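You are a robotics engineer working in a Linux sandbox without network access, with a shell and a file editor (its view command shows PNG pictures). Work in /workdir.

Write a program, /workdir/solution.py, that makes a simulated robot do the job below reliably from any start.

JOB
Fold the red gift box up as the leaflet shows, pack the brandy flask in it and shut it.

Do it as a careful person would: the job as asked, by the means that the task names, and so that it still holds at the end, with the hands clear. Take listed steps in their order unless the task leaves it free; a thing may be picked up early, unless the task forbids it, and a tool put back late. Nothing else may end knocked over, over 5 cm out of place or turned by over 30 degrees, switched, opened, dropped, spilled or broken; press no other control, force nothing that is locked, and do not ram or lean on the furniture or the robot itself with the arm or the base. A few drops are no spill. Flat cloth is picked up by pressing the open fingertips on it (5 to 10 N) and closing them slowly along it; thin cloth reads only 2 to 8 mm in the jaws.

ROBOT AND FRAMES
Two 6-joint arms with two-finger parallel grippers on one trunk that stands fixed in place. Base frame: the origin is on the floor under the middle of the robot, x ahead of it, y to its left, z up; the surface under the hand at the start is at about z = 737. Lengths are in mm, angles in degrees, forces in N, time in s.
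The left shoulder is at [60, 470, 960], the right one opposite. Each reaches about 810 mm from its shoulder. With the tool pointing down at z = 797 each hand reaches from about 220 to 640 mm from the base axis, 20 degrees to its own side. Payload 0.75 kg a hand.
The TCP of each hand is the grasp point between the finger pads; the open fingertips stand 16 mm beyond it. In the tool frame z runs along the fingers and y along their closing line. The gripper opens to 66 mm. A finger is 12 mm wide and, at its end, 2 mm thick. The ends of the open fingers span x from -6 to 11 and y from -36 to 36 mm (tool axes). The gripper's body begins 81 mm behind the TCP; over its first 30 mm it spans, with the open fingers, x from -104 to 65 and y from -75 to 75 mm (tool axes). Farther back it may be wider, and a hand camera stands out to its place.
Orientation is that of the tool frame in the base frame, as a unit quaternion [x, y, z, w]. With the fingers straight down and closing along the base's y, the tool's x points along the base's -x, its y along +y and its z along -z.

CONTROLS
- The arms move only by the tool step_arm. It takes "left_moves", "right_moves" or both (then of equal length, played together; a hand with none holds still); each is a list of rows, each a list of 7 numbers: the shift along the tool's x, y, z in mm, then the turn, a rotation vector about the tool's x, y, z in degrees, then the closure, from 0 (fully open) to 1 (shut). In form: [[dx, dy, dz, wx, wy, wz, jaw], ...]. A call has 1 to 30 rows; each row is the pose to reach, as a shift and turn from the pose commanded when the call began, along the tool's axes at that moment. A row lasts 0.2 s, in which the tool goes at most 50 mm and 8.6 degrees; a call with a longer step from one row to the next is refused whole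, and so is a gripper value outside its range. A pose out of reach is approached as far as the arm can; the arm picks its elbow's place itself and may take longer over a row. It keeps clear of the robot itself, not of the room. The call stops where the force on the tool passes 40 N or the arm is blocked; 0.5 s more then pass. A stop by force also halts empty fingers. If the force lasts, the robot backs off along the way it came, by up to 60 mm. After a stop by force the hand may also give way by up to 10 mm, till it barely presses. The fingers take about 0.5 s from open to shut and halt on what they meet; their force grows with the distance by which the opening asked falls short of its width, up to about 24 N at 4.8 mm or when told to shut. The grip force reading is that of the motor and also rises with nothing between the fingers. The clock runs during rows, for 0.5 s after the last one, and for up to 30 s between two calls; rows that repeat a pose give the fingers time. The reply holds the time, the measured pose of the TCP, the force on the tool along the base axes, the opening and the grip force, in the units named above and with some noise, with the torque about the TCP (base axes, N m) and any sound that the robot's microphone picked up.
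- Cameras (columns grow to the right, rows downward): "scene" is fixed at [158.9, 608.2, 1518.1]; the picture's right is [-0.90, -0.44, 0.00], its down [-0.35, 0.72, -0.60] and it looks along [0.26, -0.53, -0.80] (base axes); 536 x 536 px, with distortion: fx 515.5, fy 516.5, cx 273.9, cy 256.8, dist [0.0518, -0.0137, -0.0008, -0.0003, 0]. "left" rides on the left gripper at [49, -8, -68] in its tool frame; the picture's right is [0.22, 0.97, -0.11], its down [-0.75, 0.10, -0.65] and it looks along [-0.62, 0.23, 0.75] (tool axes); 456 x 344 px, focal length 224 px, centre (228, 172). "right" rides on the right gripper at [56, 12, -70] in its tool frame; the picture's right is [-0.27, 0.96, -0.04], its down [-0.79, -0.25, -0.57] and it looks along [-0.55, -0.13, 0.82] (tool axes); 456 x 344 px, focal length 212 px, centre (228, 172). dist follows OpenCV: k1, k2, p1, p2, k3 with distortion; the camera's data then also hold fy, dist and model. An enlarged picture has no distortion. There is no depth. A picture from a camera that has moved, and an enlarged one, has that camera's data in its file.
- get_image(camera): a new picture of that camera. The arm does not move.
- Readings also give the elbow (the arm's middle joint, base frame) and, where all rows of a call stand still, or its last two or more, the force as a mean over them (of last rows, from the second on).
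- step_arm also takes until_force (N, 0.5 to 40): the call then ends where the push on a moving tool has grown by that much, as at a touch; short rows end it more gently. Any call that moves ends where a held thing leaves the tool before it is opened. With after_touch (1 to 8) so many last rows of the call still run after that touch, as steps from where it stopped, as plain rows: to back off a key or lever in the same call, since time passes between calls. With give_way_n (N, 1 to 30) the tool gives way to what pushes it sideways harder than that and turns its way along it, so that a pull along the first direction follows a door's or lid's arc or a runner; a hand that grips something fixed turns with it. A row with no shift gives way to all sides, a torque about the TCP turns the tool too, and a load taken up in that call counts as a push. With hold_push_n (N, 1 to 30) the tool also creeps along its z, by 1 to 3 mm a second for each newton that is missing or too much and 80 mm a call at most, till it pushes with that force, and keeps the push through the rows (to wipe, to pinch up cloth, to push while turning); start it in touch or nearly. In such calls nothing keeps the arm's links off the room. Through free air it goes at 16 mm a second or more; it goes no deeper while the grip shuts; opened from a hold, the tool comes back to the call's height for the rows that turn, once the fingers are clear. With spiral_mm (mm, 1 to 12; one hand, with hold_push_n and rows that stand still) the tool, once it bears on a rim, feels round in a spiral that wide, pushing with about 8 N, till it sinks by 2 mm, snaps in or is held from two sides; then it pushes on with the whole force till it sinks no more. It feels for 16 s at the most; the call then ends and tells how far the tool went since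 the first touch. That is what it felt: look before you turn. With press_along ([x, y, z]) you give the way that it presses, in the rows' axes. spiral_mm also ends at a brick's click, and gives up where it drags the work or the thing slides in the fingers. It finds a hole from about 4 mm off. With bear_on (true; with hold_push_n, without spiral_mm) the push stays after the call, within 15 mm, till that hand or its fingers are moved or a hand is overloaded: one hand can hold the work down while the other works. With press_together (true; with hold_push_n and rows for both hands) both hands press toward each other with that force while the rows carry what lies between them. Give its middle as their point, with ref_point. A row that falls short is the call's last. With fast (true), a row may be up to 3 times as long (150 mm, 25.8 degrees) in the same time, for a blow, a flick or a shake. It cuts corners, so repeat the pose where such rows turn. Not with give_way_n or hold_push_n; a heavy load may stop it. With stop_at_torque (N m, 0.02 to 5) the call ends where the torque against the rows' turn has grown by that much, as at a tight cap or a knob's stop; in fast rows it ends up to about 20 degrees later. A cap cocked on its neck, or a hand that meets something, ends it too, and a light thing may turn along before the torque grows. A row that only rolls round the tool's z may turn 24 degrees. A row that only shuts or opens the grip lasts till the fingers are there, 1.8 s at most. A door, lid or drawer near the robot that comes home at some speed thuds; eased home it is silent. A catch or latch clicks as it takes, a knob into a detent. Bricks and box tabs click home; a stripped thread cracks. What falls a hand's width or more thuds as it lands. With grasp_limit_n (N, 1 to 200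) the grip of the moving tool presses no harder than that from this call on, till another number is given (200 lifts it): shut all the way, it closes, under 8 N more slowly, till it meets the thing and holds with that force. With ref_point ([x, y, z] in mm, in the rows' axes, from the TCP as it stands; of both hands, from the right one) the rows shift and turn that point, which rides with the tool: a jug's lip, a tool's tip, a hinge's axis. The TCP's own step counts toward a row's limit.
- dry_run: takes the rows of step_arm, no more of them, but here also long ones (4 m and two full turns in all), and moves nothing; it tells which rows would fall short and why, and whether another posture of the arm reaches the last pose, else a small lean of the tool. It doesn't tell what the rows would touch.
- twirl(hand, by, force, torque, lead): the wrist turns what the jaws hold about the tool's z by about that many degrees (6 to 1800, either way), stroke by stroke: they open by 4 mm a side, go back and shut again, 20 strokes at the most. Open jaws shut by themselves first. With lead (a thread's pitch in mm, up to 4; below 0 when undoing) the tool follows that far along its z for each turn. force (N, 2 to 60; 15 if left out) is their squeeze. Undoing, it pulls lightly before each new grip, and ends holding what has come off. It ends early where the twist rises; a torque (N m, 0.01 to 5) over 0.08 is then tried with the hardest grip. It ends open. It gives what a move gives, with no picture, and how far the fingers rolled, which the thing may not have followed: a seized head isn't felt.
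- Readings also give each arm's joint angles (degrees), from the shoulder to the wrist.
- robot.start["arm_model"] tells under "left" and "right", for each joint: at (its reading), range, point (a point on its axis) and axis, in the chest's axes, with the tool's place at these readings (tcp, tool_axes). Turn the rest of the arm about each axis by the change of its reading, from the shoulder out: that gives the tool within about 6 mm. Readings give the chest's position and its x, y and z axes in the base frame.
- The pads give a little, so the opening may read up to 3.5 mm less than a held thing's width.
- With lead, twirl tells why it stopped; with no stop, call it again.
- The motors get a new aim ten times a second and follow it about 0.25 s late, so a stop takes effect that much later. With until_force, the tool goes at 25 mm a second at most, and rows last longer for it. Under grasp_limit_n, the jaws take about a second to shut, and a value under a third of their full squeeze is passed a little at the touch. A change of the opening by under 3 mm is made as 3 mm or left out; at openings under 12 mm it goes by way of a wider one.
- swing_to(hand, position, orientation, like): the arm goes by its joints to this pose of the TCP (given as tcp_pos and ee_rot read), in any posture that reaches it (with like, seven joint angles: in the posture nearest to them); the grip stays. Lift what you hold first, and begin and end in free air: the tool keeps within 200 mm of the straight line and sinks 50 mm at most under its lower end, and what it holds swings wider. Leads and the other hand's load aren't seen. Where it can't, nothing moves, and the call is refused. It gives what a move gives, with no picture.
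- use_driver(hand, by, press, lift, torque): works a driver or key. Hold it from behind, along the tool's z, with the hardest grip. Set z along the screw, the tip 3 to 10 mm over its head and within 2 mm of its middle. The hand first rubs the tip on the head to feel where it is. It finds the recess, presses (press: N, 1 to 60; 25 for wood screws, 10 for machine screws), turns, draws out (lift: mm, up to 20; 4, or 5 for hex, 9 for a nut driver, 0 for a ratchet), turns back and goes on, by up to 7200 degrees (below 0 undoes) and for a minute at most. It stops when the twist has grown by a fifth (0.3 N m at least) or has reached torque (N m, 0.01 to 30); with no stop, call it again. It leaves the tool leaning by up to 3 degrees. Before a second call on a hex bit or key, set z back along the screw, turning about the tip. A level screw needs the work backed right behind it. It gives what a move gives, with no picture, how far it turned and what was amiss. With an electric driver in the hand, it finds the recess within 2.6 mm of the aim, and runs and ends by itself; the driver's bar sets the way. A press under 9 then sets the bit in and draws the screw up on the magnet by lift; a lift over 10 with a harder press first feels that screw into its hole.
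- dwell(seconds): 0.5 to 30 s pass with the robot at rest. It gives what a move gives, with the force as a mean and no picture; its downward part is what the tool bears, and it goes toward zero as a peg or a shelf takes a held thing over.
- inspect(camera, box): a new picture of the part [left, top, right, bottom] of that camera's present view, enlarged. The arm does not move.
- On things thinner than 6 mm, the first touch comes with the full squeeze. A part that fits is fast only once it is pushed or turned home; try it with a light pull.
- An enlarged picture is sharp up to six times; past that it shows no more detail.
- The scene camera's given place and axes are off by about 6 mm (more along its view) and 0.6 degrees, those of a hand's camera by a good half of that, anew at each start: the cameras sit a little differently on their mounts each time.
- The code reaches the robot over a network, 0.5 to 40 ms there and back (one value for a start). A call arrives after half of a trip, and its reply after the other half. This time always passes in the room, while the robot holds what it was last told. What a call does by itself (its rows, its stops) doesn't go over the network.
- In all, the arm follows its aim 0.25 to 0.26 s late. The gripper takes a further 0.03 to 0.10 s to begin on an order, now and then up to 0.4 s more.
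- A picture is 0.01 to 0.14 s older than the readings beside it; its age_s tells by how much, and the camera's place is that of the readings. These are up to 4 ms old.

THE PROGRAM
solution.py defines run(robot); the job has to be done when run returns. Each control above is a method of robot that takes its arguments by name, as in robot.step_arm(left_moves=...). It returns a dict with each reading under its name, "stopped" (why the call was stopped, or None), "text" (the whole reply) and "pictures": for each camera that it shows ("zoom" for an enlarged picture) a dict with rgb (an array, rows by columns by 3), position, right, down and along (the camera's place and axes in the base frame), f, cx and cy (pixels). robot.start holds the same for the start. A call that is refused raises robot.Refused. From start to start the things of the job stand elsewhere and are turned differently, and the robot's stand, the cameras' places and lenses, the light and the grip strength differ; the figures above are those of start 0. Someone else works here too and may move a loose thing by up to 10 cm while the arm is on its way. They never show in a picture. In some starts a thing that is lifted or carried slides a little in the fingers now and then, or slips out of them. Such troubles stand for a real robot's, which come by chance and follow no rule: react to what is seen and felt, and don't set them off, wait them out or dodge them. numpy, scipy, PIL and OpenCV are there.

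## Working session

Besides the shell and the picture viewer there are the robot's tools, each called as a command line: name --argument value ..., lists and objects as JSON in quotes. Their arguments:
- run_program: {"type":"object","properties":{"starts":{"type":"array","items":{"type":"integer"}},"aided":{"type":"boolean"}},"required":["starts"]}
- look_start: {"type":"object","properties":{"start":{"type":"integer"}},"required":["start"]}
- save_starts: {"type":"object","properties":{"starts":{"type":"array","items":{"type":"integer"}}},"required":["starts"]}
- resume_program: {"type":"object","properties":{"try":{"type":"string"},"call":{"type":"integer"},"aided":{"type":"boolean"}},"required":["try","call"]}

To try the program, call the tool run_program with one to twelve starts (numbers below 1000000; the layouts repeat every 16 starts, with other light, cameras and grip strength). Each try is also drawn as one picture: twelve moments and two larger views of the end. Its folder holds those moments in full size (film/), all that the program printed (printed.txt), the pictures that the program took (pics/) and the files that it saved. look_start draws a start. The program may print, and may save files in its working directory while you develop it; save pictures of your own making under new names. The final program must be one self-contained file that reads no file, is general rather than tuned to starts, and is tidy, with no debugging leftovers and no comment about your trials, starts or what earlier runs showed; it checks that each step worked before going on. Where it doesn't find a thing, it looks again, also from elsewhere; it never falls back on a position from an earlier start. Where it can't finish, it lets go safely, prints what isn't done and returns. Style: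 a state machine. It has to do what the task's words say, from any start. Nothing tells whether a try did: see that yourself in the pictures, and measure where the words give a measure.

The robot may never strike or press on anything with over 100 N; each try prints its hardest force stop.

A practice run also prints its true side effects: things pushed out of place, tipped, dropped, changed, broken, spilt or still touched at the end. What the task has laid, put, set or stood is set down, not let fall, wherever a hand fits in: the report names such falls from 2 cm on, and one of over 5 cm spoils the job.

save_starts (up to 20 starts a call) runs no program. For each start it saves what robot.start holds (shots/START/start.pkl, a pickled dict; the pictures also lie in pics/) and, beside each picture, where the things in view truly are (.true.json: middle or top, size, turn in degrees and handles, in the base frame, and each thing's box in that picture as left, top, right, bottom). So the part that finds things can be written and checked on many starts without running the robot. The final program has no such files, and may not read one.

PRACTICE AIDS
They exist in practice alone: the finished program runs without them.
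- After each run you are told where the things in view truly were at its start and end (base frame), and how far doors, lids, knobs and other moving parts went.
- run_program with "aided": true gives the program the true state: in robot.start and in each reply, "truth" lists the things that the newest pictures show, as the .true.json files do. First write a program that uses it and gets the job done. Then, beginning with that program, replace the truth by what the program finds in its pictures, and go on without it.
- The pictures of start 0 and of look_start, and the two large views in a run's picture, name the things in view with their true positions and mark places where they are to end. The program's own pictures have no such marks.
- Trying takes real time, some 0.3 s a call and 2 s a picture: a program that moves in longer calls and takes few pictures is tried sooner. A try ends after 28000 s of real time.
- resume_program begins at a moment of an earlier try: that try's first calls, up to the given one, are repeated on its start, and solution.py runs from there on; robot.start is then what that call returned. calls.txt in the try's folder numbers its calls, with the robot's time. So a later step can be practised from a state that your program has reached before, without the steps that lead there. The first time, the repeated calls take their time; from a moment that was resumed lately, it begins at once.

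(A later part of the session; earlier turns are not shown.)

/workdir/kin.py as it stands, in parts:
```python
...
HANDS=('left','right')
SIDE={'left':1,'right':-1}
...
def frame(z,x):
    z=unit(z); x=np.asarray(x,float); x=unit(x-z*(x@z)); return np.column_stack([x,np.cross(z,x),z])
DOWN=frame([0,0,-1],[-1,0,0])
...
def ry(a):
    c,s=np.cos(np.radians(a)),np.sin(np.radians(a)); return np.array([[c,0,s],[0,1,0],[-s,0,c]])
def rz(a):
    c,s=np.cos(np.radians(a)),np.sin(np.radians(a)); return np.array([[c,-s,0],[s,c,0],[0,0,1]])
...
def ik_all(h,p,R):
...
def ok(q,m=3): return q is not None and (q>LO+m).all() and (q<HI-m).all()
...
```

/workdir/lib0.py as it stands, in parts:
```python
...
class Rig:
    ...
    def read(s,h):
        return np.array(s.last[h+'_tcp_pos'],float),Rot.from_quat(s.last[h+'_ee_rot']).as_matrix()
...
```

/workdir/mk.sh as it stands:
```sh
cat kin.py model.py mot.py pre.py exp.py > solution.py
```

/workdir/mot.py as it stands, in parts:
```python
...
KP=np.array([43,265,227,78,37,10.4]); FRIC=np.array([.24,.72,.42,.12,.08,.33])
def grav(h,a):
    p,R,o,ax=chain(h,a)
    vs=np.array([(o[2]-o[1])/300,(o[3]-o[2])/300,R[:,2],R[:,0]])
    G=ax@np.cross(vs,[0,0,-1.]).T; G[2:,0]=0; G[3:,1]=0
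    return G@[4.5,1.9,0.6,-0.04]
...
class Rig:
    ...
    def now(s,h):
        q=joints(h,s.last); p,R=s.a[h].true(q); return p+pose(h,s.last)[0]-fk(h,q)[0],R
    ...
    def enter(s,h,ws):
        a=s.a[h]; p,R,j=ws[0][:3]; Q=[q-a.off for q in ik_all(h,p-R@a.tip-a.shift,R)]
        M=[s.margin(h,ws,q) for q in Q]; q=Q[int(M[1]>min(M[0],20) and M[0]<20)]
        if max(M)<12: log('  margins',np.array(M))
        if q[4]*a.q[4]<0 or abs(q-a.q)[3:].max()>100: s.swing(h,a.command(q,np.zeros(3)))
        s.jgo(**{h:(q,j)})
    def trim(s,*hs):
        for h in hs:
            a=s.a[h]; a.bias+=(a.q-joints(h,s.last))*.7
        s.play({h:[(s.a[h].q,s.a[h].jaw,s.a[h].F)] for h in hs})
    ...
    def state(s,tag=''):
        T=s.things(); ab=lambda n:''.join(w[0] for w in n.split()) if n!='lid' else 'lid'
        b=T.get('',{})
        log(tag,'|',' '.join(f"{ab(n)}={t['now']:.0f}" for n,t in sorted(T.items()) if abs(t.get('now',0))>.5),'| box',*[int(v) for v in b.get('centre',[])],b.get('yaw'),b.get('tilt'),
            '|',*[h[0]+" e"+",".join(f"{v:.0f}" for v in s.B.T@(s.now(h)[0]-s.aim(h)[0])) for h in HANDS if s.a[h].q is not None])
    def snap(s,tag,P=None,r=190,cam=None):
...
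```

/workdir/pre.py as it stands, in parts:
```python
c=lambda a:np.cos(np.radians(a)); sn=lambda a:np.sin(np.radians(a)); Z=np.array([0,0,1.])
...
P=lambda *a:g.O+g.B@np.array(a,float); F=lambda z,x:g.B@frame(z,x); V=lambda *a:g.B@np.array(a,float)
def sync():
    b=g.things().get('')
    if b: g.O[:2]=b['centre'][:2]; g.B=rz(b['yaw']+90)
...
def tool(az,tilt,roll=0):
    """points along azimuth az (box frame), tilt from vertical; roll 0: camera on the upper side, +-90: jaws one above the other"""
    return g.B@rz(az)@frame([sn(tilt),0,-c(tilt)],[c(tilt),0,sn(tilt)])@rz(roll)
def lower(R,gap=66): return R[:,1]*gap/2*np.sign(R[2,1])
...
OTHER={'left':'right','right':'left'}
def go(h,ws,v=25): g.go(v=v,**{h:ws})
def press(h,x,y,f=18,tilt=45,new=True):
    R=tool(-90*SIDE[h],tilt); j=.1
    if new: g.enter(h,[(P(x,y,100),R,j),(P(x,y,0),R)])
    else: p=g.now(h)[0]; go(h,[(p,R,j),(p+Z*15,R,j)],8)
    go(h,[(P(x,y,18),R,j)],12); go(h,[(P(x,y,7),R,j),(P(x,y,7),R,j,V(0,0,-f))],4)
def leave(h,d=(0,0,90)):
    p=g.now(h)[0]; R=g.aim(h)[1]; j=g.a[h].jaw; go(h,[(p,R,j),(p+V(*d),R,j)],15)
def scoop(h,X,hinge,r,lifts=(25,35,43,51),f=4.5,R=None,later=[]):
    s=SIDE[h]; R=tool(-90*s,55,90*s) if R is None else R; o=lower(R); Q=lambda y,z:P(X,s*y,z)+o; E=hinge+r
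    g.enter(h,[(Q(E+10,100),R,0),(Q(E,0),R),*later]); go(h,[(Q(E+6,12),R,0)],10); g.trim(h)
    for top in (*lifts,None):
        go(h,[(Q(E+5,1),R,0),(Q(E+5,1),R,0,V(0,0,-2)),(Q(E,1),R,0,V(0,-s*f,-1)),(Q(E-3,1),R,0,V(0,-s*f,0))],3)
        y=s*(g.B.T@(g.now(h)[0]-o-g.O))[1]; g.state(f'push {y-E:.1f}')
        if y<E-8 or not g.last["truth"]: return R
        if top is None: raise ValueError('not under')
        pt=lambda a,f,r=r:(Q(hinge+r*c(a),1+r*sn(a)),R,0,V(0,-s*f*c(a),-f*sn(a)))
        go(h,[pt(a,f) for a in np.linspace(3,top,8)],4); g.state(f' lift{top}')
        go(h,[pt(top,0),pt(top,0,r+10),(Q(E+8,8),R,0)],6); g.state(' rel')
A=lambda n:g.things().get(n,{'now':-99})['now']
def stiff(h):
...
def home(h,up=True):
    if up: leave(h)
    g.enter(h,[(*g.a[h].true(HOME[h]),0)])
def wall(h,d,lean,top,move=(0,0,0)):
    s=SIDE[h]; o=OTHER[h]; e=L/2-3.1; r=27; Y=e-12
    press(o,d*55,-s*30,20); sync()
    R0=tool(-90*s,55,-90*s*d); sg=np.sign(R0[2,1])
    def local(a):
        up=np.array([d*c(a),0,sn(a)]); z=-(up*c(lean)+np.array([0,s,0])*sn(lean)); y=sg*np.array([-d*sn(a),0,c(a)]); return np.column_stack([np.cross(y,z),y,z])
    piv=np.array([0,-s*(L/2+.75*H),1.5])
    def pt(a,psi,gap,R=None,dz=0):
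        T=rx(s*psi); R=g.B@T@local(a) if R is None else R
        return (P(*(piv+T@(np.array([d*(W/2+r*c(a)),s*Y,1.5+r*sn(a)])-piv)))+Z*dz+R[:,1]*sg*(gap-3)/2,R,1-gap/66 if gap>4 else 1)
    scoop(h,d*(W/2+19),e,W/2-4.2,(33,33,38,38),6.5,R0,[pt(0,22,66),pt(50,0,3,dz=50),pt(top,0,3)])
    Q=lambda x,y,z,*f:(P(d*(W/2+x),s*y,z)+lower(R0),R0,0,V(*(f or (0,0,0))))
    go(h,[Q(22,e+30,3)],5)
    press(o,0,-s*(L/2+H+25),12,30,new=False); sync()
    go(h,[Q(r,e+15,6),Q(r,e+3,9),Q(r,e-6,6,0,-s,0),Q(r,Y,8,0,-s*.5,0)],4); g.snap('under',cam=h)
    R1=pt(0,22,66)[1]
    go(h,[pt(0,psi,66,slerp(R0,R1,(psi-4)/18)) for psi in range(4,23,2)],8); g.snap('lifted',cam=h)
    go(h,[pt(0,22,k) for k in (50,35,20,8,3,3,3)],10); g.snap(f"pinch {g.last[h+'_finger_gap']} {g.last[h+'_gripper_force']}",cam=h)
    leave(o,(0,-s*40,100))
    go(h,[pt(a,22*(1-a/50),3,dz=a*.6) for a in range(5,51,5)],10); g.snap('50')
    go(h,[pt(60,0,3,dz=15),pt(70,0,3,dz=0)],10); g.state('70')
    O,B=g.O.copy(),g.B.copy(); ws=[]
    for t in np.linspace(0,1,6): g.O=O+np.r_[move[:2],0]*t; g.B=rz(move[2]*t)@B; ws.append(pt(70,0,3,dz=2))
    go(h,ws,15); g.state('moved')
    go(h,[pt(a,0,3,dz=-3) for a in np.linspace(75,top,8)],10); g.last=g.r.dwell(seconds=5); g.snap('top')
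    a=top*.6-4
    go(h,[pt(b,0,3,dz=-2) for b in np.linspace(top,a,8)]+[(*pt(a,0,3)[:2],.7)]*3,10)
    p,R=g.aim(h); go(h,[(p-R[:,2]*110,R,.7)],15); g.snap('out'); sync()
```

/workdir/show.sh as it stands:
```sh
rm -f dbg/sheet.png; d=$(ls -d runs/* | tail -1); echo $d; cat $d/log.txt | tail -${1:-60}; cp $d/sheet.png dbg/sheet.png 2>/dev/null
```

```bash
cd /workdir && sed -n '/^def crack/,$p' runs/024_start1/solution.py | head -30; head -24 runs/024_start1/log.txt; sed -n '/^def main/,$p' runs/023_start1/solution.py; head -34 runs/023_start1/log.txt
```

```text
def crack(d):
    e=L/2-3.1
    press('right',d*50,10,20); sync()
    R0=scoop('left',d*(W/2+19),e,W/2-4.2,(28,28,28,33),6.5)
    pt=lambda a,*f:(P(d*(W/2+31*c(a)+1.5*sn(a)+4),e-1,.7+31*sn(a)-1.5*c(a))+lower(R0),R0,0,V(*f))
    Q=lambda x,y,z,*f:(P(d*(W/2+x),e+y,z)+lower(R0),R0,0,V(*(f or (0,0,0))))
    go('left',[Q(22,30,3)],5)
    press('right',d*12,20,20,new=False); sync()
    go('left',[Q(26,18,4),Q(35,4,3),Q(35,0,2,0,-4.5,0),Q(35,0,2,0,-4.5,0),Q(34,0,10,0,-3.5,6)],5); g.state('wedge')
    for f in range(8,20,2):
        go('left',[Q(33,0,12,0,-3,f)],5)
        if (g.now('left')[0]-lower(R0)-g.O)[2]>17: break
    g.state(f'f{f}')
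    go('left',[pt(40,-d*1.5,-2.5,4),pt(60,-d*3,-2,3)]+[pt(60,-d*3,-2,3)]*12,4); g.state('60')
    go('left',[pt(40,-d*1,-1,1),pt(20,0,0,0),Q(34,50,25),Q(34,70,70)],8); g.state('rel'); sync()
    return R0
def home(h): leave(h); g.jgo(**{h:(HOME[h],0)})
def squeeze_front(top=150):
    Y=-65; xi=-W/2+19
    def w(t,gap,f=0,z=3,fx=0):
        R=F([-sn(t),0,-c(t)],[0,1,0]); return (P(xi-gap/2*c(t),Y,z+gap/2*sn(t)),R,max(0,1-gap/66),V(fx,0,-f))
    def at(a,r):
        x,z=xi+W/2+r*c(a)+1.5*sn(a),r*sn(a)-1.5*c(a)-1.5; return np.degrees(np.arctan2(z,x)),np.hypot(x,z)
    g.jgo(right=w(5,66,0,70)[:3]); go('right',[w(5,66,0,12)],10); go('right',[w(5,66),w(5,66,18)],4); g.state('straddle')
    go('right',[w(5+k*2,66-k*3.5,18,3,k/5) for k in range(1,11)]+[w(25,31,18,3,2)]*15); g.state('bite1')
    go('right',[w(25-k*2,31+k*7,18) for k in range(1,6)]+[w(15,66),w(15,66,0,10)],4); sync(); g.state('rel')
    xi=-W/2+42
    go('right',[w(15,66,0,10),w(15,66),w(15,66,18)],4)
    for a in (70,90,100,110,120,135,top):
        go('right',[w(*at(a,25),18,3,2.5)]*4); g.state(f"sq{a} {at(a,25)[0]:.0f} {at(a,25)[1]:.1f} {g.last['right_finger_gap']} {g.last['right_gripper_force']}")
push -0.2 |  | box 387 -27 744 -104.0 0 | l e1,3,2 r e-0,1,0
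 lift28 | lfe=25 | box 387 -27 744 -104.0 0 | l e-2,0,0 r e-0,1,0
 rel | lfe=7 | box 387 -27 744 -104.0 0 | l e-2,-1,-0 r e-1,1,0
push -23.8 | lfe=20 | box 387 -27 744 -104.0 0 | l e-16,-21,3 r e-0,1,0
wedge | fw=13 lfe=36 | box 387 -26 744 -104.0 0 | l e-2,-1,-2 r e0,1,-0
f16 | fw=32 lfe=40 | box 387 -26 744 -104.0 0 | l e-2,-1,8 r e0,1,-0
60 | fw=38 lfe=39 | box 389 -28 744 -105.0 0 | l e-7,0,-5 r e3,0,0
rel | fw=18 lfe=20 | box 390 -28 744 -105.0 0 | l e-1,-0,0 r e3,0,0
straddle | fw=18 lfe=20 | box 390 -27 744 -106.0 0 | l e-0,-0,1 r e-1,-1,1
bite1 | fw=36 lfe=20 | box 413 -24 744 -104.0 0 | l e-0,-0,1 r e-6,6,5
rel | fw=16 lfe=20 | box 411 -28 744 -104.0 0 | l e-0,-0,1 r e-1,-2,-3
sq70 22 56.2 53.8 0.0 | fw=16 lfe=20 | box 412 -28 744 -104.0 0 | l e-0,-0,1 r e2,1,1
sq90 28 49.4 47.0 0.0 | fw=16 lfe=20 | box 412 -28 744 -104.0 0 | l e-0,-0,1 r e2,1,1
sq100 31 45.6 46.7 0.0 | fw=16 lfe=20 | box 414 -27 744 -104.0 0 | l e-0,-0,1 r e2,2,1
sq110 33 41.5 39.0 0.1 | fw=16 lfe=20 | box 414 -27 744 -104.0 0 | l e-0,-0,1 r e4,2,1
sq120 34 37.2 38.7 0.2 | fw=16 lfe=20 | box 415 -27 744 -104.0 0 | l e-0,-0,1 r e3,2,2
sq135 34 30.7 27.8 0.0 | fw=16 lfe=20 | box 414 -27 744 -104.0 0 | l e-0,-0,1 r e4,2,0
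sq150 30 24.4 22.7 0.1 | fw=16 lfe=20 | box 414 -27 744 -104.0 0 | l e-0,-0,1 r e4,2,1
held | fw=16 lfe=20 | box 414 -27 744 -104.0 0 | l e-0,-0,1 r e4,2,1
rel | fw=16 lfe=20 | box 415 -28 744 -104.0 0 | l e-0,-0,1 r e3,-2,-2
push -0.9 | fw=16 lfe=20 | box 416 -27 744 -104.0 0 | l e2,2,2 r e0,1,-1
 lift28 | fw=16 lbe=12 lfe=20 | box 416 -27 744 -104.0 0 | l e-3,3,-9 r e0,1,-1
 rel | fw=16 lfe=20 | box 416 -27 744 -104.0 0 | l e1,-2,2 r e0,2,-1
push -1.0 | fw=16 lfe=20 | box 416 -27 744 -104.0 0 | l e1,2,2 r e0,1,-1
def main(robot):
    d=-1; e=L/2-3.1
    press('right',d*50,10,20); sync()
    R0=scoop('left',d*(W/2+19),e,W/2-4.2,(28,28,28,33),6.5)
    sg=np.sign(R0[2,1]); Y=L/2-25
    def pt(a,r=33,y=Y): return (P(d*(W/2+r*c(a)+1.5*sn(a)+5.5),y,.7+r*sn(a)-1.5*c(a))+lower(R0),R0,0)
    Q=lambda x,y,z,*f:(P(d*(W/2+x),e+y,z)+lower(R0),R0,0,V(*(f or (0,0,0))))
    go('left',[Q(22,30,3)],5)
    press('right',d*10,20,20,new=False); sync()
    go('left',[Q(26,18,4),Q(34,4,3)],5); g.state('a')
    go('left',[Q(34,0,2,0,-4.5,0)],5); g.snap('wedge',cam='left')
    for f in range(1,13):
        go('left',[Q(34,0,min(8,2+2*f),0,-3.5,f)],5); g.state(f'f{f}')
        if (g.now('left')[0]-lower(R0)-g.O)[2]>15: break
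    aa=[35,40,45,50,55,60,65,70,75,80,85,90,90,90]
    servo('left',[pt(a,y=max(Y,e-2-(a-35)*.5)) for a in aa],F0=V(1,-1,2),tags={2:45,5:60,8:75,11:90,13:90}); g.snap('90',cam='left')
    go('left',[pt(a) for a in range(90,29,-10)],6); g.state('rel')
    R=tool(90,45); p=g.now('right')[0]; go('right',[(p,R,.1),(p+Z*15,R,.1),(P(40,15,18),R,.1),(P(40,15,7),R,.1),(P(40,15,7),R,.1,V(-1,0,-20))],5); sync()
    aa=list(range(40,156,5))+[155]*6
    servo('left',[pt(a) for a in aa],tags={i:aa[i] for i in (10,12,14,16,18,20,23,29)}); g.snap('held')
    go('left',[pt(a) for a in range(150,59,-10)],6); g.snap('rel',cam='left')
    p=g.aim('left')[0]; go('left',[(p+V(-10,60,60),R0,0)]); sync()
    if A('front wall')<60: return
    R=tool(-90,30)
    ear=lambda a,r=33,side=1:(P(-W/2+r*sn(a)-side*4*c(a),e+r*c(a)+side*6*sn(a),22),R,1)
    g.jgo(left=(ear(-20)[0]+Z*50,R,1)); go('left',[ear(-20)],10)
    go('left',[ear(a) for a in range(-10,91,10)],6); g.last=robot.dwell(seconds=6); g.state('ear90')
    go('left',[ear(a) for a in range(90,19,-10)],6); g.state('rel')
    go('left',[(ear(20)[0]+Z*45,R,1),(ear(100)[0]+Z*45,R,1),ear(100,side=-1)],10)
    go('left',[ear(a,side=-1) for a in range(90,-1,-10)],6); g.last=robot.dwell(seconds=10); g.state('ear0')
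    go('left',[ear(a,side=-1) for a in range(0,81,10)],6); g.state('rel')
    go('left',[ear(a,side=-1) for a in range(80,-41,-10)],6); g.last=robot.dwell(seconds=10); g.state('ear-40')
    go('left',[ear(a,side=-1) for a in range(-40,81,10)],6); g.state('rel')
    go('left',[ear(a,side=-1) for a in range(80,-111,-10)],6); g.last=robot.dwell(seconds=10); g.snap('ear-110')
    go('left',[ear(a,side=-1) for a in range(-110,81,10)],6); g.state('rel')
push -0.4 |  | box 387 -27 744 -104.0 0 | l e1,3,2 r e-0,1,0
 lift28 | lfe=24 | box 387 -27 744 -104.0 0 | l e-2,0,-0 r e-0,1,0
 rel | lfe=7 | box 387 -27 744 -104.0 0 | l e-2,-0,0 r e-0,1,0
push -23.5 | lfe=20 | box 387 -27 744 -104.0 0 | l e-17,-21,3 r e-0,1,0
a | lfe=28 | box 387 -26 744 -104.0 0 | l e1,3,-0 r e2,0,-0
wedge | fw=4 lfe=34 | box 387 -26 744 -104.0 0 | l e-1,0,1 r e2,0,-0
f1 | fw=5 lfe=34 | box 387 -26 744 -104.0 0 | l e-2,-1,-1 r e2,0,-0
f2 | fw=8 lfe=34 | box 387 -26 744 -104.0 0 | l e-3,-1,-2 r e2,0,-0
f3 | fw=10 lfe=35 | box 387 -26 744 -104.0 0 | l e-3,-1,-2 r e2,0,-0
f4 | fw=11 lfe=35 | box 387 -26 744 -104.0 0 | l e-3,-1,-2 r e2,0,-0
f5 | fw=11 lfe=36 | box 387 -26 744 -104.0 0 | l e-3,-1,-1 r e2,0,-0
f6 | fw=11 lfe=36 | box 387 -26 744 -104.0 0 | l e-3,-1,-1 r e2,0,-0
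f7 | fw=12 lfe=36 | box 387 -26 744 -104.0 0 | l e-4,-1,-1 r e2,0,-0
f8 | fw=14 lfe=37 | box 387 -26 744 -104.0 0 | l e-4,-1,1 r e2,0,-0
f9 | fw=14 lfe=37 | box 387 -26 744 -104.0 0 | l e-4,-1,1 r e2,0,-0
f10 | fw=15 lfe=37 | box 387 -26 744 -104.0 0 | l e-3,-1,1 r e2,0,-0
f11 | fw=17 lfe=37 | box 387 -26 744 -104.0 0 | l e-3,-1,2 r e2,0,-0
f12 | fw=17 lfe=37 | box 387 -26 744 -104.0 0 | l e-3,-1,3 r e2,0,-0
45 F[ 5.3 -5.2  5.2] | fw=26 lfe=38 | box 389 -28 744 -105.0 0 | l e-2,6,-7 r e4,-0,-0
60 F[ 5.5 -7.3  4.1] | fw=45 lfe=43 | box 392 -30 744 -105.0 0 | l e3,10,-6 r e7,-1,-0
75 F[ 5.3 -8.4  1.4] | fw=54 lfe=43 | box 395 -34 744 -107.0 0 | l e5,14,-7 r e11,-4,0
90 F[ 5.2 -8.5  1. ] | fw=64 lfe=42 | box 396 -35 744 -108.0 0 | l e4,13,-6 r e13,-4,-0
90 F[ 5.  -8.6  0.9] | fw=64 lfe=42 | box 396 -35 744 -108.0 0 | l e4,13,-6 r e14,-4,-0
90 | fw=64 lfe=42 | box 396 -35 744 -108.0 0 | l e4,13,-6 r e14,-4,-0
rel | fw=33 lfe=21 | box 396 -36 744 -108.0 0 | l e-2,-0,0 r e13,-4,-0
90 F[ 4.7 -3.3  4.3] | fw=81 lfe=27 row=1 | box 404 -38 744 -111.0 0 | l e3,6,-3 r e6,-1,-0
100 F[ 4.4 -4.6  4.8] | fw=90 lfe=22 row=1 | box 404 -38 744 -111.0 0 | l e3,4,2 r e6,-1,-0
110 F[ 4.7 -6.1  2.6] | fw=97 lfe=22 row=1 | box 404 -38 744 -111.0 0 | l e-0,-5,6 r e6,-1,-0
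120 F[ 4.7 -5.  -1.8] | fw=99 lfe=21 low=-1 lwt=1 row=1 | box 404 -38 744 -111.0 0 | l e-5,-7,5 r e6,-1,-0
130 F[ 5.4 -3.7 -3.9] | fw=99 lfe=20 lwt=2 row=1 | box 407 -39 744 -112.0 0 | l e-5,-7,2 r e9,-1,-0
140 F[ 6.  -2.3 -4.7] | fw=99 lfe=19 lwt=2 row=1 | box 410 -41 744 -114.0 0 | l e-4,-6,1 r e13,-3,-0
155 F[ 5.4 -0.2 -3.1] | fw=99 lfe=18 lwt=1 row=1 | box 413 -43 744 -116.0 0 | l e-1,-1,1 r e17,-4,-0
155 F[ 4.6  0.8 -1.1] | fw=99 lfe=17 lwt=1 row=1 | box 413 -43 744 -116.0 0 | l e-0,0,-1 r e17,-4,-0
held | fw=99 lfe=17 lwt=1 row=1 | box 413 -43 744 -116.0 0 | l e-0,0,-1 r e17,-4,-0
```

```bash
cd /workdir
python - <<'E'
s=open('pre.py').read()
i=s.index('def wall('); s=s[:i]
i=s.index('def scoop('); j=s.index("A=lambda n")
s=s[:i]+s[j:]
s=s.replace("def press(h,x,y,f=18,tilt=45,new=True):","def press(h,x,y,f=18,tilt=45,new=True,j=.1):").replace("R=tool(-90*SIDE[h],tilt); j=.1","R=tool(-90*SIDE[h],tilt)")
s+='''def tip(h): return g.B.T@(g.now(h)[0]-lower(g.now(h)[1],g.last[h+'_finger_gap'])-g.O)
GX=25
def side(h,tilt): return tool(-90*SIDE[h],tilt,90*SIDE[h])
def scoop(h,f=8):
    s=SIDE[h]; o=OTHER[h]; R=side(h,55); r=H; hinge=L/2+H+4; E=hinge+r
    Q=lambda y,z,fy=0,fz=0:(P(GX,s*y,z)+lower(R),R,0,V(0,-s*fy,fz))
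    g.enter(h,[Q(E+10,100),Q(E,0),*[rolled(h,t,0,100) for t in (0,-60,-115,0,90,185)]]); go(h,[Q(E+6,12)],10); g.trim(h)
    for top in (32,32,40,40,None):
        go(h,[Q(E+5,1),Q(E+5,1,0,-2),Q(E,1,f/2,-1),Q(E-3,1,f/2)],3)
        g.state(f'push {s*tip(h)[1]-E:.1f}')
        if s*tip(h)[1]<E-8 or not g.last["truth"]: return
        if top is None: raise ValueError('not under')
        pt=lambda a,f,t=0,r=r:Q(hinge+r*c(a),1+r*sn(a),f*c(a)+t*sn(a),t*c(a)-f*sn(a))
        go(h,[pt(0,f)]+[pt(a,f,min(2.5,a/6)) for a in np.linspace(3,top,8)]+[pt(top,f,2)]*4,4); g.state(f' lift{top}')
        go(h,[pt(top,0),pt(top,0,0,r+10),Q(E+8,8)],6); g.state(' rel'); sync()
def flap(h,eps,gap,dz=0,u=16):
    s=SIDE[h]; R=side(h,90-eps)
    return (P(GX,s*(L/2+H+4+u*c(eps)),1.5+u*sn(eps)+dz)+lower(R,gap-3),R,1-gap/66 if gap>4 else 1)
def pinch(h):
    s=SIDE[h]; hinge=L/2+H+4
    Q=lambda y,z,t:(P(GX,s*y,z)+lower(side(h,t)),side(h,t),0)
    go(h,[Q(hinge+30,3,55),Q(hinge+18,6,52),flap(h,42,66)],4); g.state('ramp')
    go(h,[flap(h,42,k) for k in (50,35,20,8,3,3,3)],10); g.state(f"pinch {g.last[h+'_finger_gap']} {g.last[h+'_gripper_force']}")
def carry(h,x,y,yaw):
    O,a=g.O.copy(),np.degrees(np.arctan2(g.B[1,0],g.B[0,0])); ws=[]
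    for t in np.linspace(0,1,6): g.O=O+(np.r_[x,y,O[2]]-O)*t; g.B=rz(a+(yaw-a)*t); ws.append(flap(h,42,3,6))
    go(h,ws+[flap(h,42,3,1)],12); g.state('moved')
def drop(h):
    s=SIDE[h]; R=side(h,48); Q=lambda y,z:(P(GX,s*(L/2+H+4+y),z)+lower(R),R,0)
    return [flap(h,42,k) for k in (8,20,35,50,66)]+[Q(25,5),Q(H+15,5),Q(H+20,60)]
def rolled(h,t,dx,z):
    R=g.B@ry(t)@g.B.T@side(h,90); return (P(GX+dx,SIDE[h]*(L/2+H+21),z),R,1)
def flask(p,yaw,q,yaw2):
    h='right'; T=lambda p,y,dz,j:(np.array(p)+Z*dz,rz((y+90)%180-90)@DOWN,j)
    g.enter(h,[T(p,yaw,80,0)]); go(h,[T(p,yaw,25,0)],10); g.trim(h); go(h,[T(p,yaw,-8,0)]+[T(p,yaw,-8,1)]*5+[T(p,yaw,40,1),T(q,yaw2,40,1),T(q,yaw2,-7,1)]+[T(q,yaw2,-7,0)]*4+[T(q,yaw2,100,0)],15)
'''
open('pre.py','w').write(s)
E
cat > exp.py <<'E'
def both(f,args,v=12): g.go(v=v,**{h:[f(h,*a) for a in args] for h in HANDS})
def main(robot):
    flask([417,-240,755],-163,[500,-330,755],17)
    press('right',GX,0,20); sync()
    scoop('left'); pinch('left'); leave('right',(0,-80,100)); carry('left',310,0,0); go('left',drop('left'),10); g.snap('carried'); sync()
    if not g.last['truth']: g.O[:2]=310,0
    home('right',False)
    press('left',GX,0,20); sync()
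    scoop('right'); pinch('right'); leave('left',(0,80,100)); sync()
    h='left'; R=side(h,55); Q=lambda y,z:(P(GX,L/2+H+4+y,z)+lower(R),R,0)
    g.enter(h,[Q(H+10,100),Q(H,0),*[rolled(h,t,0,100) for t in (0,-60,-115,0,90,185)]]); go(h,[Q(H+10,5)],10); pinch(h)
    both(flap,[(42*(1-t),3,100*t) for t in np.linspace(.1,1,10)]); g.snap('up')
    both(rolled,[(0,0,100),(-20,0,100),(-45,0,100),(-60,0,88),(-75,0,84),(-90,0,84),(-105,0,82),(-115,0,80)]); g.last=robot.dwell(seconds=5); g.snap('front')
    both(rolled,[(-90,0,110),(-45,0,110),(0,0,100)]); g.snap('flat')
    both(rolled,[(30,0,118),(60,0,118),(90,0,118)]); g.snap('90')
    both(rolled,[(120,0,118),(150,0,100),(175,0,92)]); g.snap('175')
    both(rolled,[(185,0,92)]); g.last=robot.dwell(seconds=5); g.snap('back')
    both(rolled,[(150,0,100),(120,0,118),(60,0,118),(0,0,100)]); g.snap('flat')
    both(flap,[(42*(1-t),3,100*t) for t in np.linspace(1,0,11)]); g.go(v=10,**{h:drop(h) for h in HANDS}); g.snap('down')
E
sh mk.sh; python fake.py
```

```text
  margins [ 3.4 -1. ] ; push -24.3 ; ramp ; pinch 0.0 0 ;    !! {'rtable': -22} ; moved ; carried ;   margins [-1 -1] ; push -13.4 ; ramp ; pinch 0.0 0 ;    !! {'ltable': -23} ;   margins [-1 -1] ; ramp ; pinch 0.0 0 ; up ; ", line 288, in both ;     def both(f,args,v=12): g.go(v=v,**{h:[f(h,*a) for a in args] for h in HANDS}) ;                            ~~~~^^^^^^^^^^^^^^^^^^^^^^^^^^^^^^^^^^^^^^^^^^^^^^^^^^ ;   File "solution.py", line 157, in go ;     q=s.a[h].solve(p+(W[h][0]-p)*k/n,R@Rot.from_rotvec(rv[h]*k/n).as_matrix(),q); paths[h].append((q,j+(W[h][2]-j)*k/n,F+(W[h][3]-F)*k/n)) ;   File "solution.py", line 114, in solve ;     if q is None or not ok(q-s.off,1): raise ValueError(f'unreachable {s.h} {p} {R[:,2]} {q}') ;                                        ^^^^^^^^^^^^^^^^^^^^^^^^^^^^^^^^^^^^^^^^^^^^^^^^^^^^^^^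 ; ValueError: unreachable left [335.  160.2 826. ] [ 0. -1.  0.] [ -19.3   45.4  128.4 -109.2   88.   174.2] ;  ; 
```

```bash
cd /workdir && cat > t7.py <<'E'
from kin import *
c=lambda a:np.cos(np.radians(a)); sn=lambda a:np.sin(np.radians(a))
def tool(az,tilt,roll=0): return rz(az)@frame([sn(tilt),0,-c(tilt)],[c(tilt),0,sn(tilt)])@rz(roll)
for tilt,t,z in ((55,0,770),(70,0,800),(90,0,840),(90,-115,830),(90,185,840)):
    R=ry(t)@tool(-90,tilt,90); print(tilt,t,R[:,0],*ik_all('left',np.array([335,180,z]),R))
E
python t7.py; python -c "
import pickle;s=pickle.load(open('/workdir/shots/1/start.pkl','rb'));m=s['arm_model']['left'];print([ (j['range']) for j in (m['joints'] if 'joints' in m else m)])"
```

```text
55 0 [-1. -0.  0.] [ -24.7   34.7  129.3 -102.9   49.8   70.8] [ -24.7   34.7  129.3   77.1  -49.8 -109.2]
70 0 [-1. -0.  0.] [ -20.4   37.5  130.3 -105.7   66.2   77.5] [ -20.4   37.5  130.3   74.3  -66.2 -102.5]
90 0 [-1. -0.  0.] [ -18.2   43.3  129.  -108.    87.6   82.7] [-18.2  43.3 129.   72.  -87.6 -97.3]
90 -115 [ 0.4 -0.  -0.9] [ -18.2   45.4  128.1 -108.1   88.  -161.2] [-18.2  45.4 128.1  71.9 -88.   18.8]
90 185 [ 1.  -0.  -0.1] [ -18.2   43.3  129.  -108.    87.6 -102.3] [-18.2  43.3 129.   72.  -87.6  77.7]Traceback (most recent call last):
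  File "<string>", line 2, in <module>
    import pickle;s=pickle.load(open('/workdir/shots/1/start.pkl','rb'));m=s['arm_model']['left'];print([ (j['range']) for j in (m['joints'] if 'joints' in m else m)])
                                                                                                           ~^^^^^^^^^
TypeError: string indices must be integers, not 'str'
```

```bash
cd /workdir && sed -i 's/for t in (0,-60,-115,0,90,185)/for t in (0,-70,0,90,185)/' pre.py exp.py && sed -i 's/(-75,0,84),(-90,0,84),(-105,0,82),(-115,0,80)/(-70,0,82),(-82,0,77)/' exp.py && sh mk.sh; python fake.py
```

```text
push -24.3 ; ramp ; pinch 0.0 0 ;    !! {'rtable': -22} ; moved ; carried ; push -13.4 ; ramp ; pinch 0.0 0 ;    !! {'ltable': -23} ; ramp ; pinch 0.0 0 ; up ; front ; ", line 288, in both ;     def both(f,args,v=12): g.go(v=v,**{h:[f(h,*a) for a in args] for h in HANDS}) ;                            ~~~~^^^^^^^^^^^^^^^^^^^^^^^^^^^^^^^^^^^^^^^^^^^^^^^^^^ ;   File "solution.py", line 157, in go ;     q=s.a[h].solve(p+(W[h][0]-p)*k/n,R@Rot.from_rotvec(rv[h]*k/n).as_matrix(),q); paths[h].append((q,j+(W[h][2]-j)*k/n,F+(W[h][3]-F)*k/n)) ;   File "solution.py", line 114, in solve ;     if q is None or not ok(q-s.off,1): raise ValueError(f'unreachable {s.h} {p} {R[:,2]} {q}') ;                                        ^^^^^^^^^^^^^^^^^^^^^^^^^^^^^^^^^^^^^^^^^^^^^^^^^^^^^^^ ; ValueError: unreachable left [335.  160.2 852. ] [ 0. -1.  0.] [ -19.3   39.9  130.6 -109.    86.9  171. ] ;  ; 
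```

```bash
cd /workdir && sed -i 's/(-82,0,77)/(-80,0,76)/; s/(-90,0,110),(-45/(-75,0,110),(-45/' exp.py && sh mk.sh; python fake.py
```

```text
push -24.3 ; ramp ; pinch 0.0 0 ;    !! {'rtable': -22} ; moved ; carried ; push -13.4 ; ramp ; pinch 0.0 0 ;    !! {'ltable': -23} ; ramp ; pinch 0.0 0 ; up ; front ; flat ; 90 ; 175 ; back ; flat ; down ; 
```

run_program --starts '[1]' --aided true

```text
start 1: the program ran to its end; ended at 142 s after 61 calls; force stops 0; side effects: gift box right inner is still touched; gift box left inner is still touched; picture: runs/025_start1/film.png
truly, at the start (base frame, mm): red gift box middle [386.0, -28.0, 744.0], turned -104.0 degrees; brandy flask middle [417.0, -240.0, 755.0], turned -163.0 degrees; red gift box inside top [390.0, -29.0, 745.0], turned -104.0 degrees; red gift box left front ear middle [345.0, 97.0, 744.0], turned to -0.0 degrees (shut 90.0, open 0.0); red gift box left outer wall middle [414.0, 85.0, 744.0], turned to -0.0 degrees (shut 90.0, open 0.0); red gift box left wall top middle [420.0, 110.0, 744.0], turned to 0.0 degrees (shut 90.0, open 0.0); red gift box left inner wall middle [426.0, 134.0, 744.0], turned to 0.0 degrees (shut 90.0, open 0.0); red gift box front wall middle [317.0, -11.0, 744.0], turned to 0.0 degrees (shut 90.0, open 0.0); red gift box left back ear middle [481.0, 63.0, 744.0], turned to 0.0 degrees (shut 90.0, open 0.0); red gift box back wall middle [456.0, -46.0, 744.0], turned to -0.0 degrees (shut 90.0, open 0.0); red gift box left lid wing middle [548.0, 33.0, 744.0], turned to 0.0 degrees (shut 90.0, open 0.0); red gift box right inner wall middle [346.0, -191.0, 744.0], turned to 0.0 degrees (shut 90.0, open 0.0); red gift box right front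 ear middle [291.0, -120.0, 744.0], turned to -0.0 degrees (shut 90.0, open 0.0); red gift box right back ear middle [427.0, -154.0, 744.0], turned to 0.0 degrees (shut 90.0, open 0.0); red gift box right wall top middle [352.0, -167.0, 744.0], turned to 0.0 degrees (shut 90.0, open 0.0); red gift box right outer wall middle [358.0, -142.0, 744.0], turned to -0.0 degrees (shut 90.0, open 0.0)
truly, at the end (base frame, mm): red gift box middle [357.0, -13.0, 835.0], turned -88.0 degrees; brandy flask middle [499.0, -329.0, 755.0], turned -164.0 degrees; red gift box inside top [353.0, -13.0, 834.0], turned -88.0 degrees; red gift box left inner wall middle [352.0, 155.0, 834.0], turned to 2.4 degrees (shut 90.0, open 0.0); red gift box right inner wall middle [362.0, -180.0, 835.0], turned to 2.8 degrees (shut 90.0, open 0.0); red gift box left wall top middle [353.0, 130.0, 834.0], turned to -3.2 degrees (shut 90.0, open 0.0); red gift box right wall top middle [362.0, -155.0, 835.0], turned to -2.3 degrees (shut 90.0, open 0.0); red gift box left outer wall middle [354.0, 104.0, 834.0], turned to 1.4 degrees (shut 90.0, open 0.0); red gift box left back ear middle [318.0, 98.0, 822.0], turned to -5.0 degrees (shut 90.0, open 0.0); red gift box right outer wall middle [361.0, -129.0, 835.0], turned to 0.3 degrees (shut 90.0, open 0.0); red gift box right back ear middle [325.0, -126.0, 822.0], turned to -5.0 degrees (shut 90.0, open 0.0); red gift box left lid wing middle [379.0, 86.0, 783.0], turned to 0.0 degrees (shut 90.0, open 0.0); red gift box right lid wing middle [385.0, -110.0, 783.0], turned to 1.0 degrees (shut 90.0, open 0.0); red gift box left front ear middle [418.0, 101.0, 817.0], turned to 0.0 degrees (shut 90.0, open 0.0); red gift box right front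 ear middle [425.0, -123.0, 817.0], turned to 1.3 degrees (shut 90.0, open 0.0); red gift box back wall middle [324.0, -14.0, 822.0], turned to 137.9 degrees (shut 90.0, open 0.0)
truly, parts that move: red gift box left front ear turns from 90 (shut) to 0 (open) degrees: -0 at the start, -0 to -0 on the way, 0 at the end; red gift box left outer wall turns from 90 (shut) to 0 (open) degrees: -0 at the start, -1.9 to 9.8 on the way, 1.4 at the end; red gift box left wall top turns from 90 (shut) to 0 (open) degrees: 0 at the start, -3.6 to 13 on the way, -3.2 at the end; red gift box left inner wall turns from 90 (shut) to 0 (open) degrees: 0 at the start, 0 to 21.7 on the way, 2.4 at the end; red gift box front wall turns from 90 (shut) to 0 (open) degrees: 0 at the start, 0 to 0.4 on the way, 0.4 at the end; red gift box left back ear turns from 90 (shut) to 0 (open) degrees: 0 at the start, -5 to 0.1 on the way, -5 at the end; red gift box back wall turns from 90 (shut) to 0 (open) degrees: -0 at the start, -0 to 137.9 on the way, 137.9 at the end; red gift box left lid wing turns from 90 (shut) to 0 (open) degrees: 0 at the start, 0 to 0 on the way, 0 at the end
```

```bash
cd /workdir && sh show.sh
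```

```text
runs/025_start1
push 0.1 |  | box 387 -28 744 -104.0 0 | l e1,3,1 r e-1,0,-0
 lift32 | liw=20 lwt=13 | box 387 -28 744 -104.0 0 | l e-2,-1,4 r e-1,0,-0
 rel | liw=6 low=1 | box 387 -28 744 -104.0 0 | l e-1,-1,1 r e-1,0,-0
push -21.6 | liw=8 low=4 lwt=2 | box 387 -28 744 -104.0 0 | l e-10,-18,2 r e-1,0,-0
ramp | liw=11 low=10 lwt=6 | box 387 -28 744 -104.0 0 | l e2,2,-1 r e-1,0,-0
pinch 1.9 31.3 | liw=20 low=9 lwt=12 | box 387 -27 744 -104.0 0 | l e-0,-5,3 r e-1,1,-0
moved | liw=21 low=9 lwt=10 | box 314 4 744 -90.0 0 | l e4,-3,3 r e-1,-0,-0
carried | liw=9 low=6 lwt=1 rbe=1 rfe=1 row=1 | box 313 -10 744 -89.0 0 | l e-1,-1,0 r e-1,-0,-0
push 0.3 | low=5 lwt=1 rbe=1 rfe=1 row=1 | box 314 -11 744 -89.0 0 | l e1,-2,-0 r e2,-4,1
 lift32 | low=5 lwt=1 rbe=1 rfe=1 riw=24 rwt=14 | box 314 -11 744 -89.0 0 | l e1,-2,-0 r e-1,1,4
 rel | low=5 lwt=1 rbe=1 rfe=1 riw=8 | box 314 -11 744 -89.0 0 | l e1,-2,-0 r e-1,0,-0
push -12.4 | low=5 lwt=1 rbe=1 rfe=1 riw=9 row=1 rwt=1 | box 314 -11 744 -89.0 0 | l e1,-2,-0 r e-6,9,2
ramp | low=5 lwt=1 rbe=1 rfe=1 riw=14 row=10 rwt=6 | box 314 -11 744 -89.0 0 | l e1,-2,-0 r e2,-1,1
pinch 1.9 31.1 | low=5 lwt=1 rbe=1 rfe=1 riw=22 row=10 rwt=9 | box 314 -12 744 -89.0 0 | l e1,-2,-0 r e-1,6,2
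ramp | liw=10 low=9 lwt=2 rbe=1 rfe=1 riw=23 row=9 rwt=11 | box 314 -16 746 -89.0 2 | l e1,-1,1 r e-1,2,1
pinch 1.9 31.6 | liw=21 low=10 lwt=10 rbe=1 rfe=1 riw=23 rlw=1 row=8 rwt=11 | box 312 -15 744 -89.0 0 | l e-2,-8,3 r e-2,4,1
up | liw=3 low=1 lwt=-4 rbe=1 rfe=1 riw=2 rlw=1 row=1 rwt=-4 | box 307 -14 845 -89.0 1 | l e-8,-9,1 r e-7,10,3
front | liw=4 low=-2 lwt=-3 rbe=1 rfe=1 riw=6 rlw=1 row=-6 rwt=-2 | box 323 -14 798 -90.0 79 | l e-8,-10,4 r e-8,11,4
flat | liw=2 low=1 lwt=-4 rbe=1 rfe=1 riw=3 rlw=1 row=-1 rwt=-3 | box 307 -14 844 -89.0 1 | l e-7,-10,3 r e-8,10,2
90 | bw=45 liw=5 lwt=-2 rbe=1 rfe=1 riw=5 rlw=1 row=-2 rwt=-2 | box 331 -14 888 -88.0 88 | l e-9,-10,4 r e-9,11,3
175 | bw=135 liw=4 lwt=-3 rfe=1 riw=3 rlw=1 rwt=-2 | box 359 -13 840 -88.0 174 | l e-6,-10,4 r e-6,10,2
back | bw=138 lbe=-5 liw=2 low=1 lwt=-3 rbe=-5 rfe=1 riw=3 rlw=1 rwt=-2 | box 357 -13 835 -88.0 176 | l e-8,-9,2 r e-7,10,3
~~^^^^^^^^^^^^^^^^^^^^^^^^^^^^^^^^^^^^^^^^^^^^^^^^^^^^^^^
  File "solution.py", line 288, in both
    def both(f,args,v=12): g.go(v=v,**{h:[f(h,*a) for a in args] for h in HANDS})
                           ~~~~^^^^^^^^^^^^^^^^^^^^^^^^^^^^^^^^^^^^^^^^^^^^^^^^^^
  File "solution.py", line 159, in go
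    s.play(paths)
    ~~~~~~^^^^^^^
  File "solution.py", line 141, in play
    s.last=s.r.step_arm(**arg,**kw)
           ~~~~~~~~~~~~^^^^^^^^^^^^
           ~~~~~~~~~~~~^^
Refused: row 1 steps farther than a row can; nothing moved
```

View /workdir/dbg/sheet.png

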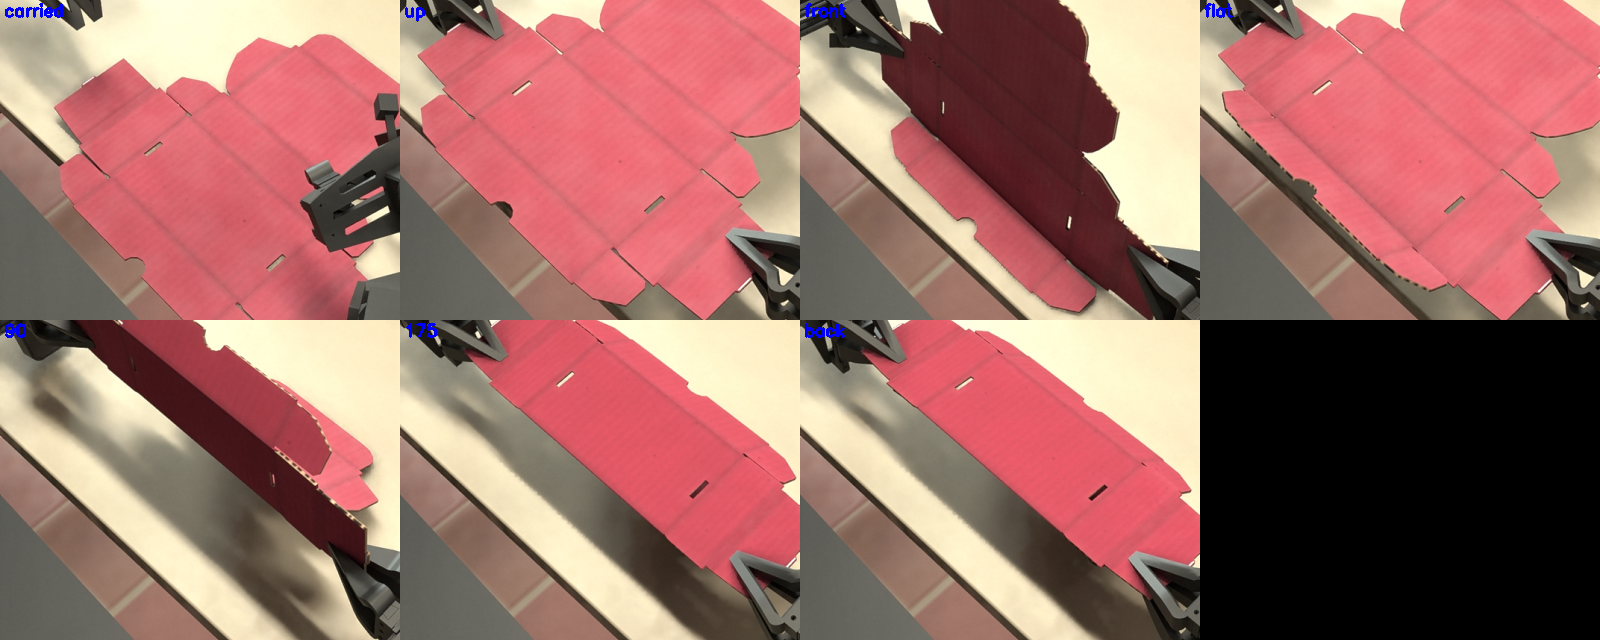

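```bash
cd /workdir
cat > t8.py <<'E'
from kin import *
import glob
exec(open('mot.py').read().split('class Arm')[0].split('KP=')[0][:0]+'KP='+open('mot.py').read().split('class Arm')[0].split('KP=')[1])
np.set_printoptions(precision=2)
D=np.vstack([np.loadtxt(f) for f in glob.glob('runs/*/data.txt')])
for d in D[D[:,0]==1][::2]:
    qc,q=d[1:7],d[7:13]; print(q.round().astype(int),q-qc-np.degrees(grav('left',q)/KP),d[13:16].round().astype(int),d[16:].round().astype(int))
E
python t8.py
```

```text
[-21  35  91 -60  65  32] [ 0.23 -0.96  0.67  0.5   0.41 -0.38] [0 0 0] [-9  4  2]
[-22  47  90 -65  60  42] [0.28 0.21 0.26 0.07 0.5  0.03] [0 0 0] [-4  2 -1]
[-23  45  90 -65  60  40] [ 4.97  0.05 -0.33  0.77  0.16  0.35] [-2 -8 -3] [ 9 12  1]
[-25  48  89 -67  59  43] [ 0.54 -0.67  0.65 -0.03  0.16  0.74] [-1 -4  0] [-7  5  5]
[-27  48  88 -61  54  37] [-0.65 -0.72 -0.47 -0.45  0.36 -0.25] [0 0 0] [-1 -2  4]
[-26  17 132 -80  42  50] [-0.19  0.79 -0.15 -0.46  0.32  1.14] [0 0 0] [ 4 -4 -6]
[-51  41 102 -87  25 -57] [ 0.2  -0.91  0.83 -0.29  0.07  0.24] [0 0 0] [-4  6  5]
[-44  21 116 -72  31 -67] [-0.39  0.93 -0.42 -0.23 -0.05  0.32] [0 0 0] [ 5 -7 -6]
[ -27   32  130 -100   48   72] [-0.24 -0.55  0.56 -0.15  0.4   0.06] [0 0 0] [-5  2  6]
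[ -34   33  125 -100   39   65] [-1.01 -0.54 -0.9  -0.07  0.68 -0.53] [0 0 0] [ 1 -8  2]
[ -25   47  126 -110   87  168] [-1.83 -0.86  0.05 -0.    0.47 -0.8 ] [0 0 0] [-3 -8  6]
[ -25   39  130 -110   85   -6] [-1.85 -0.34 -0.64 -0.2   0.68  0.8 ] [0 0 0] [  5 -12  -2]
[ -25   45  128 -110   86  -98] [-2.   -0.34 -0.92 -0.21  0.65  0.52] [0 0 0] [  2 -13  -1]
```

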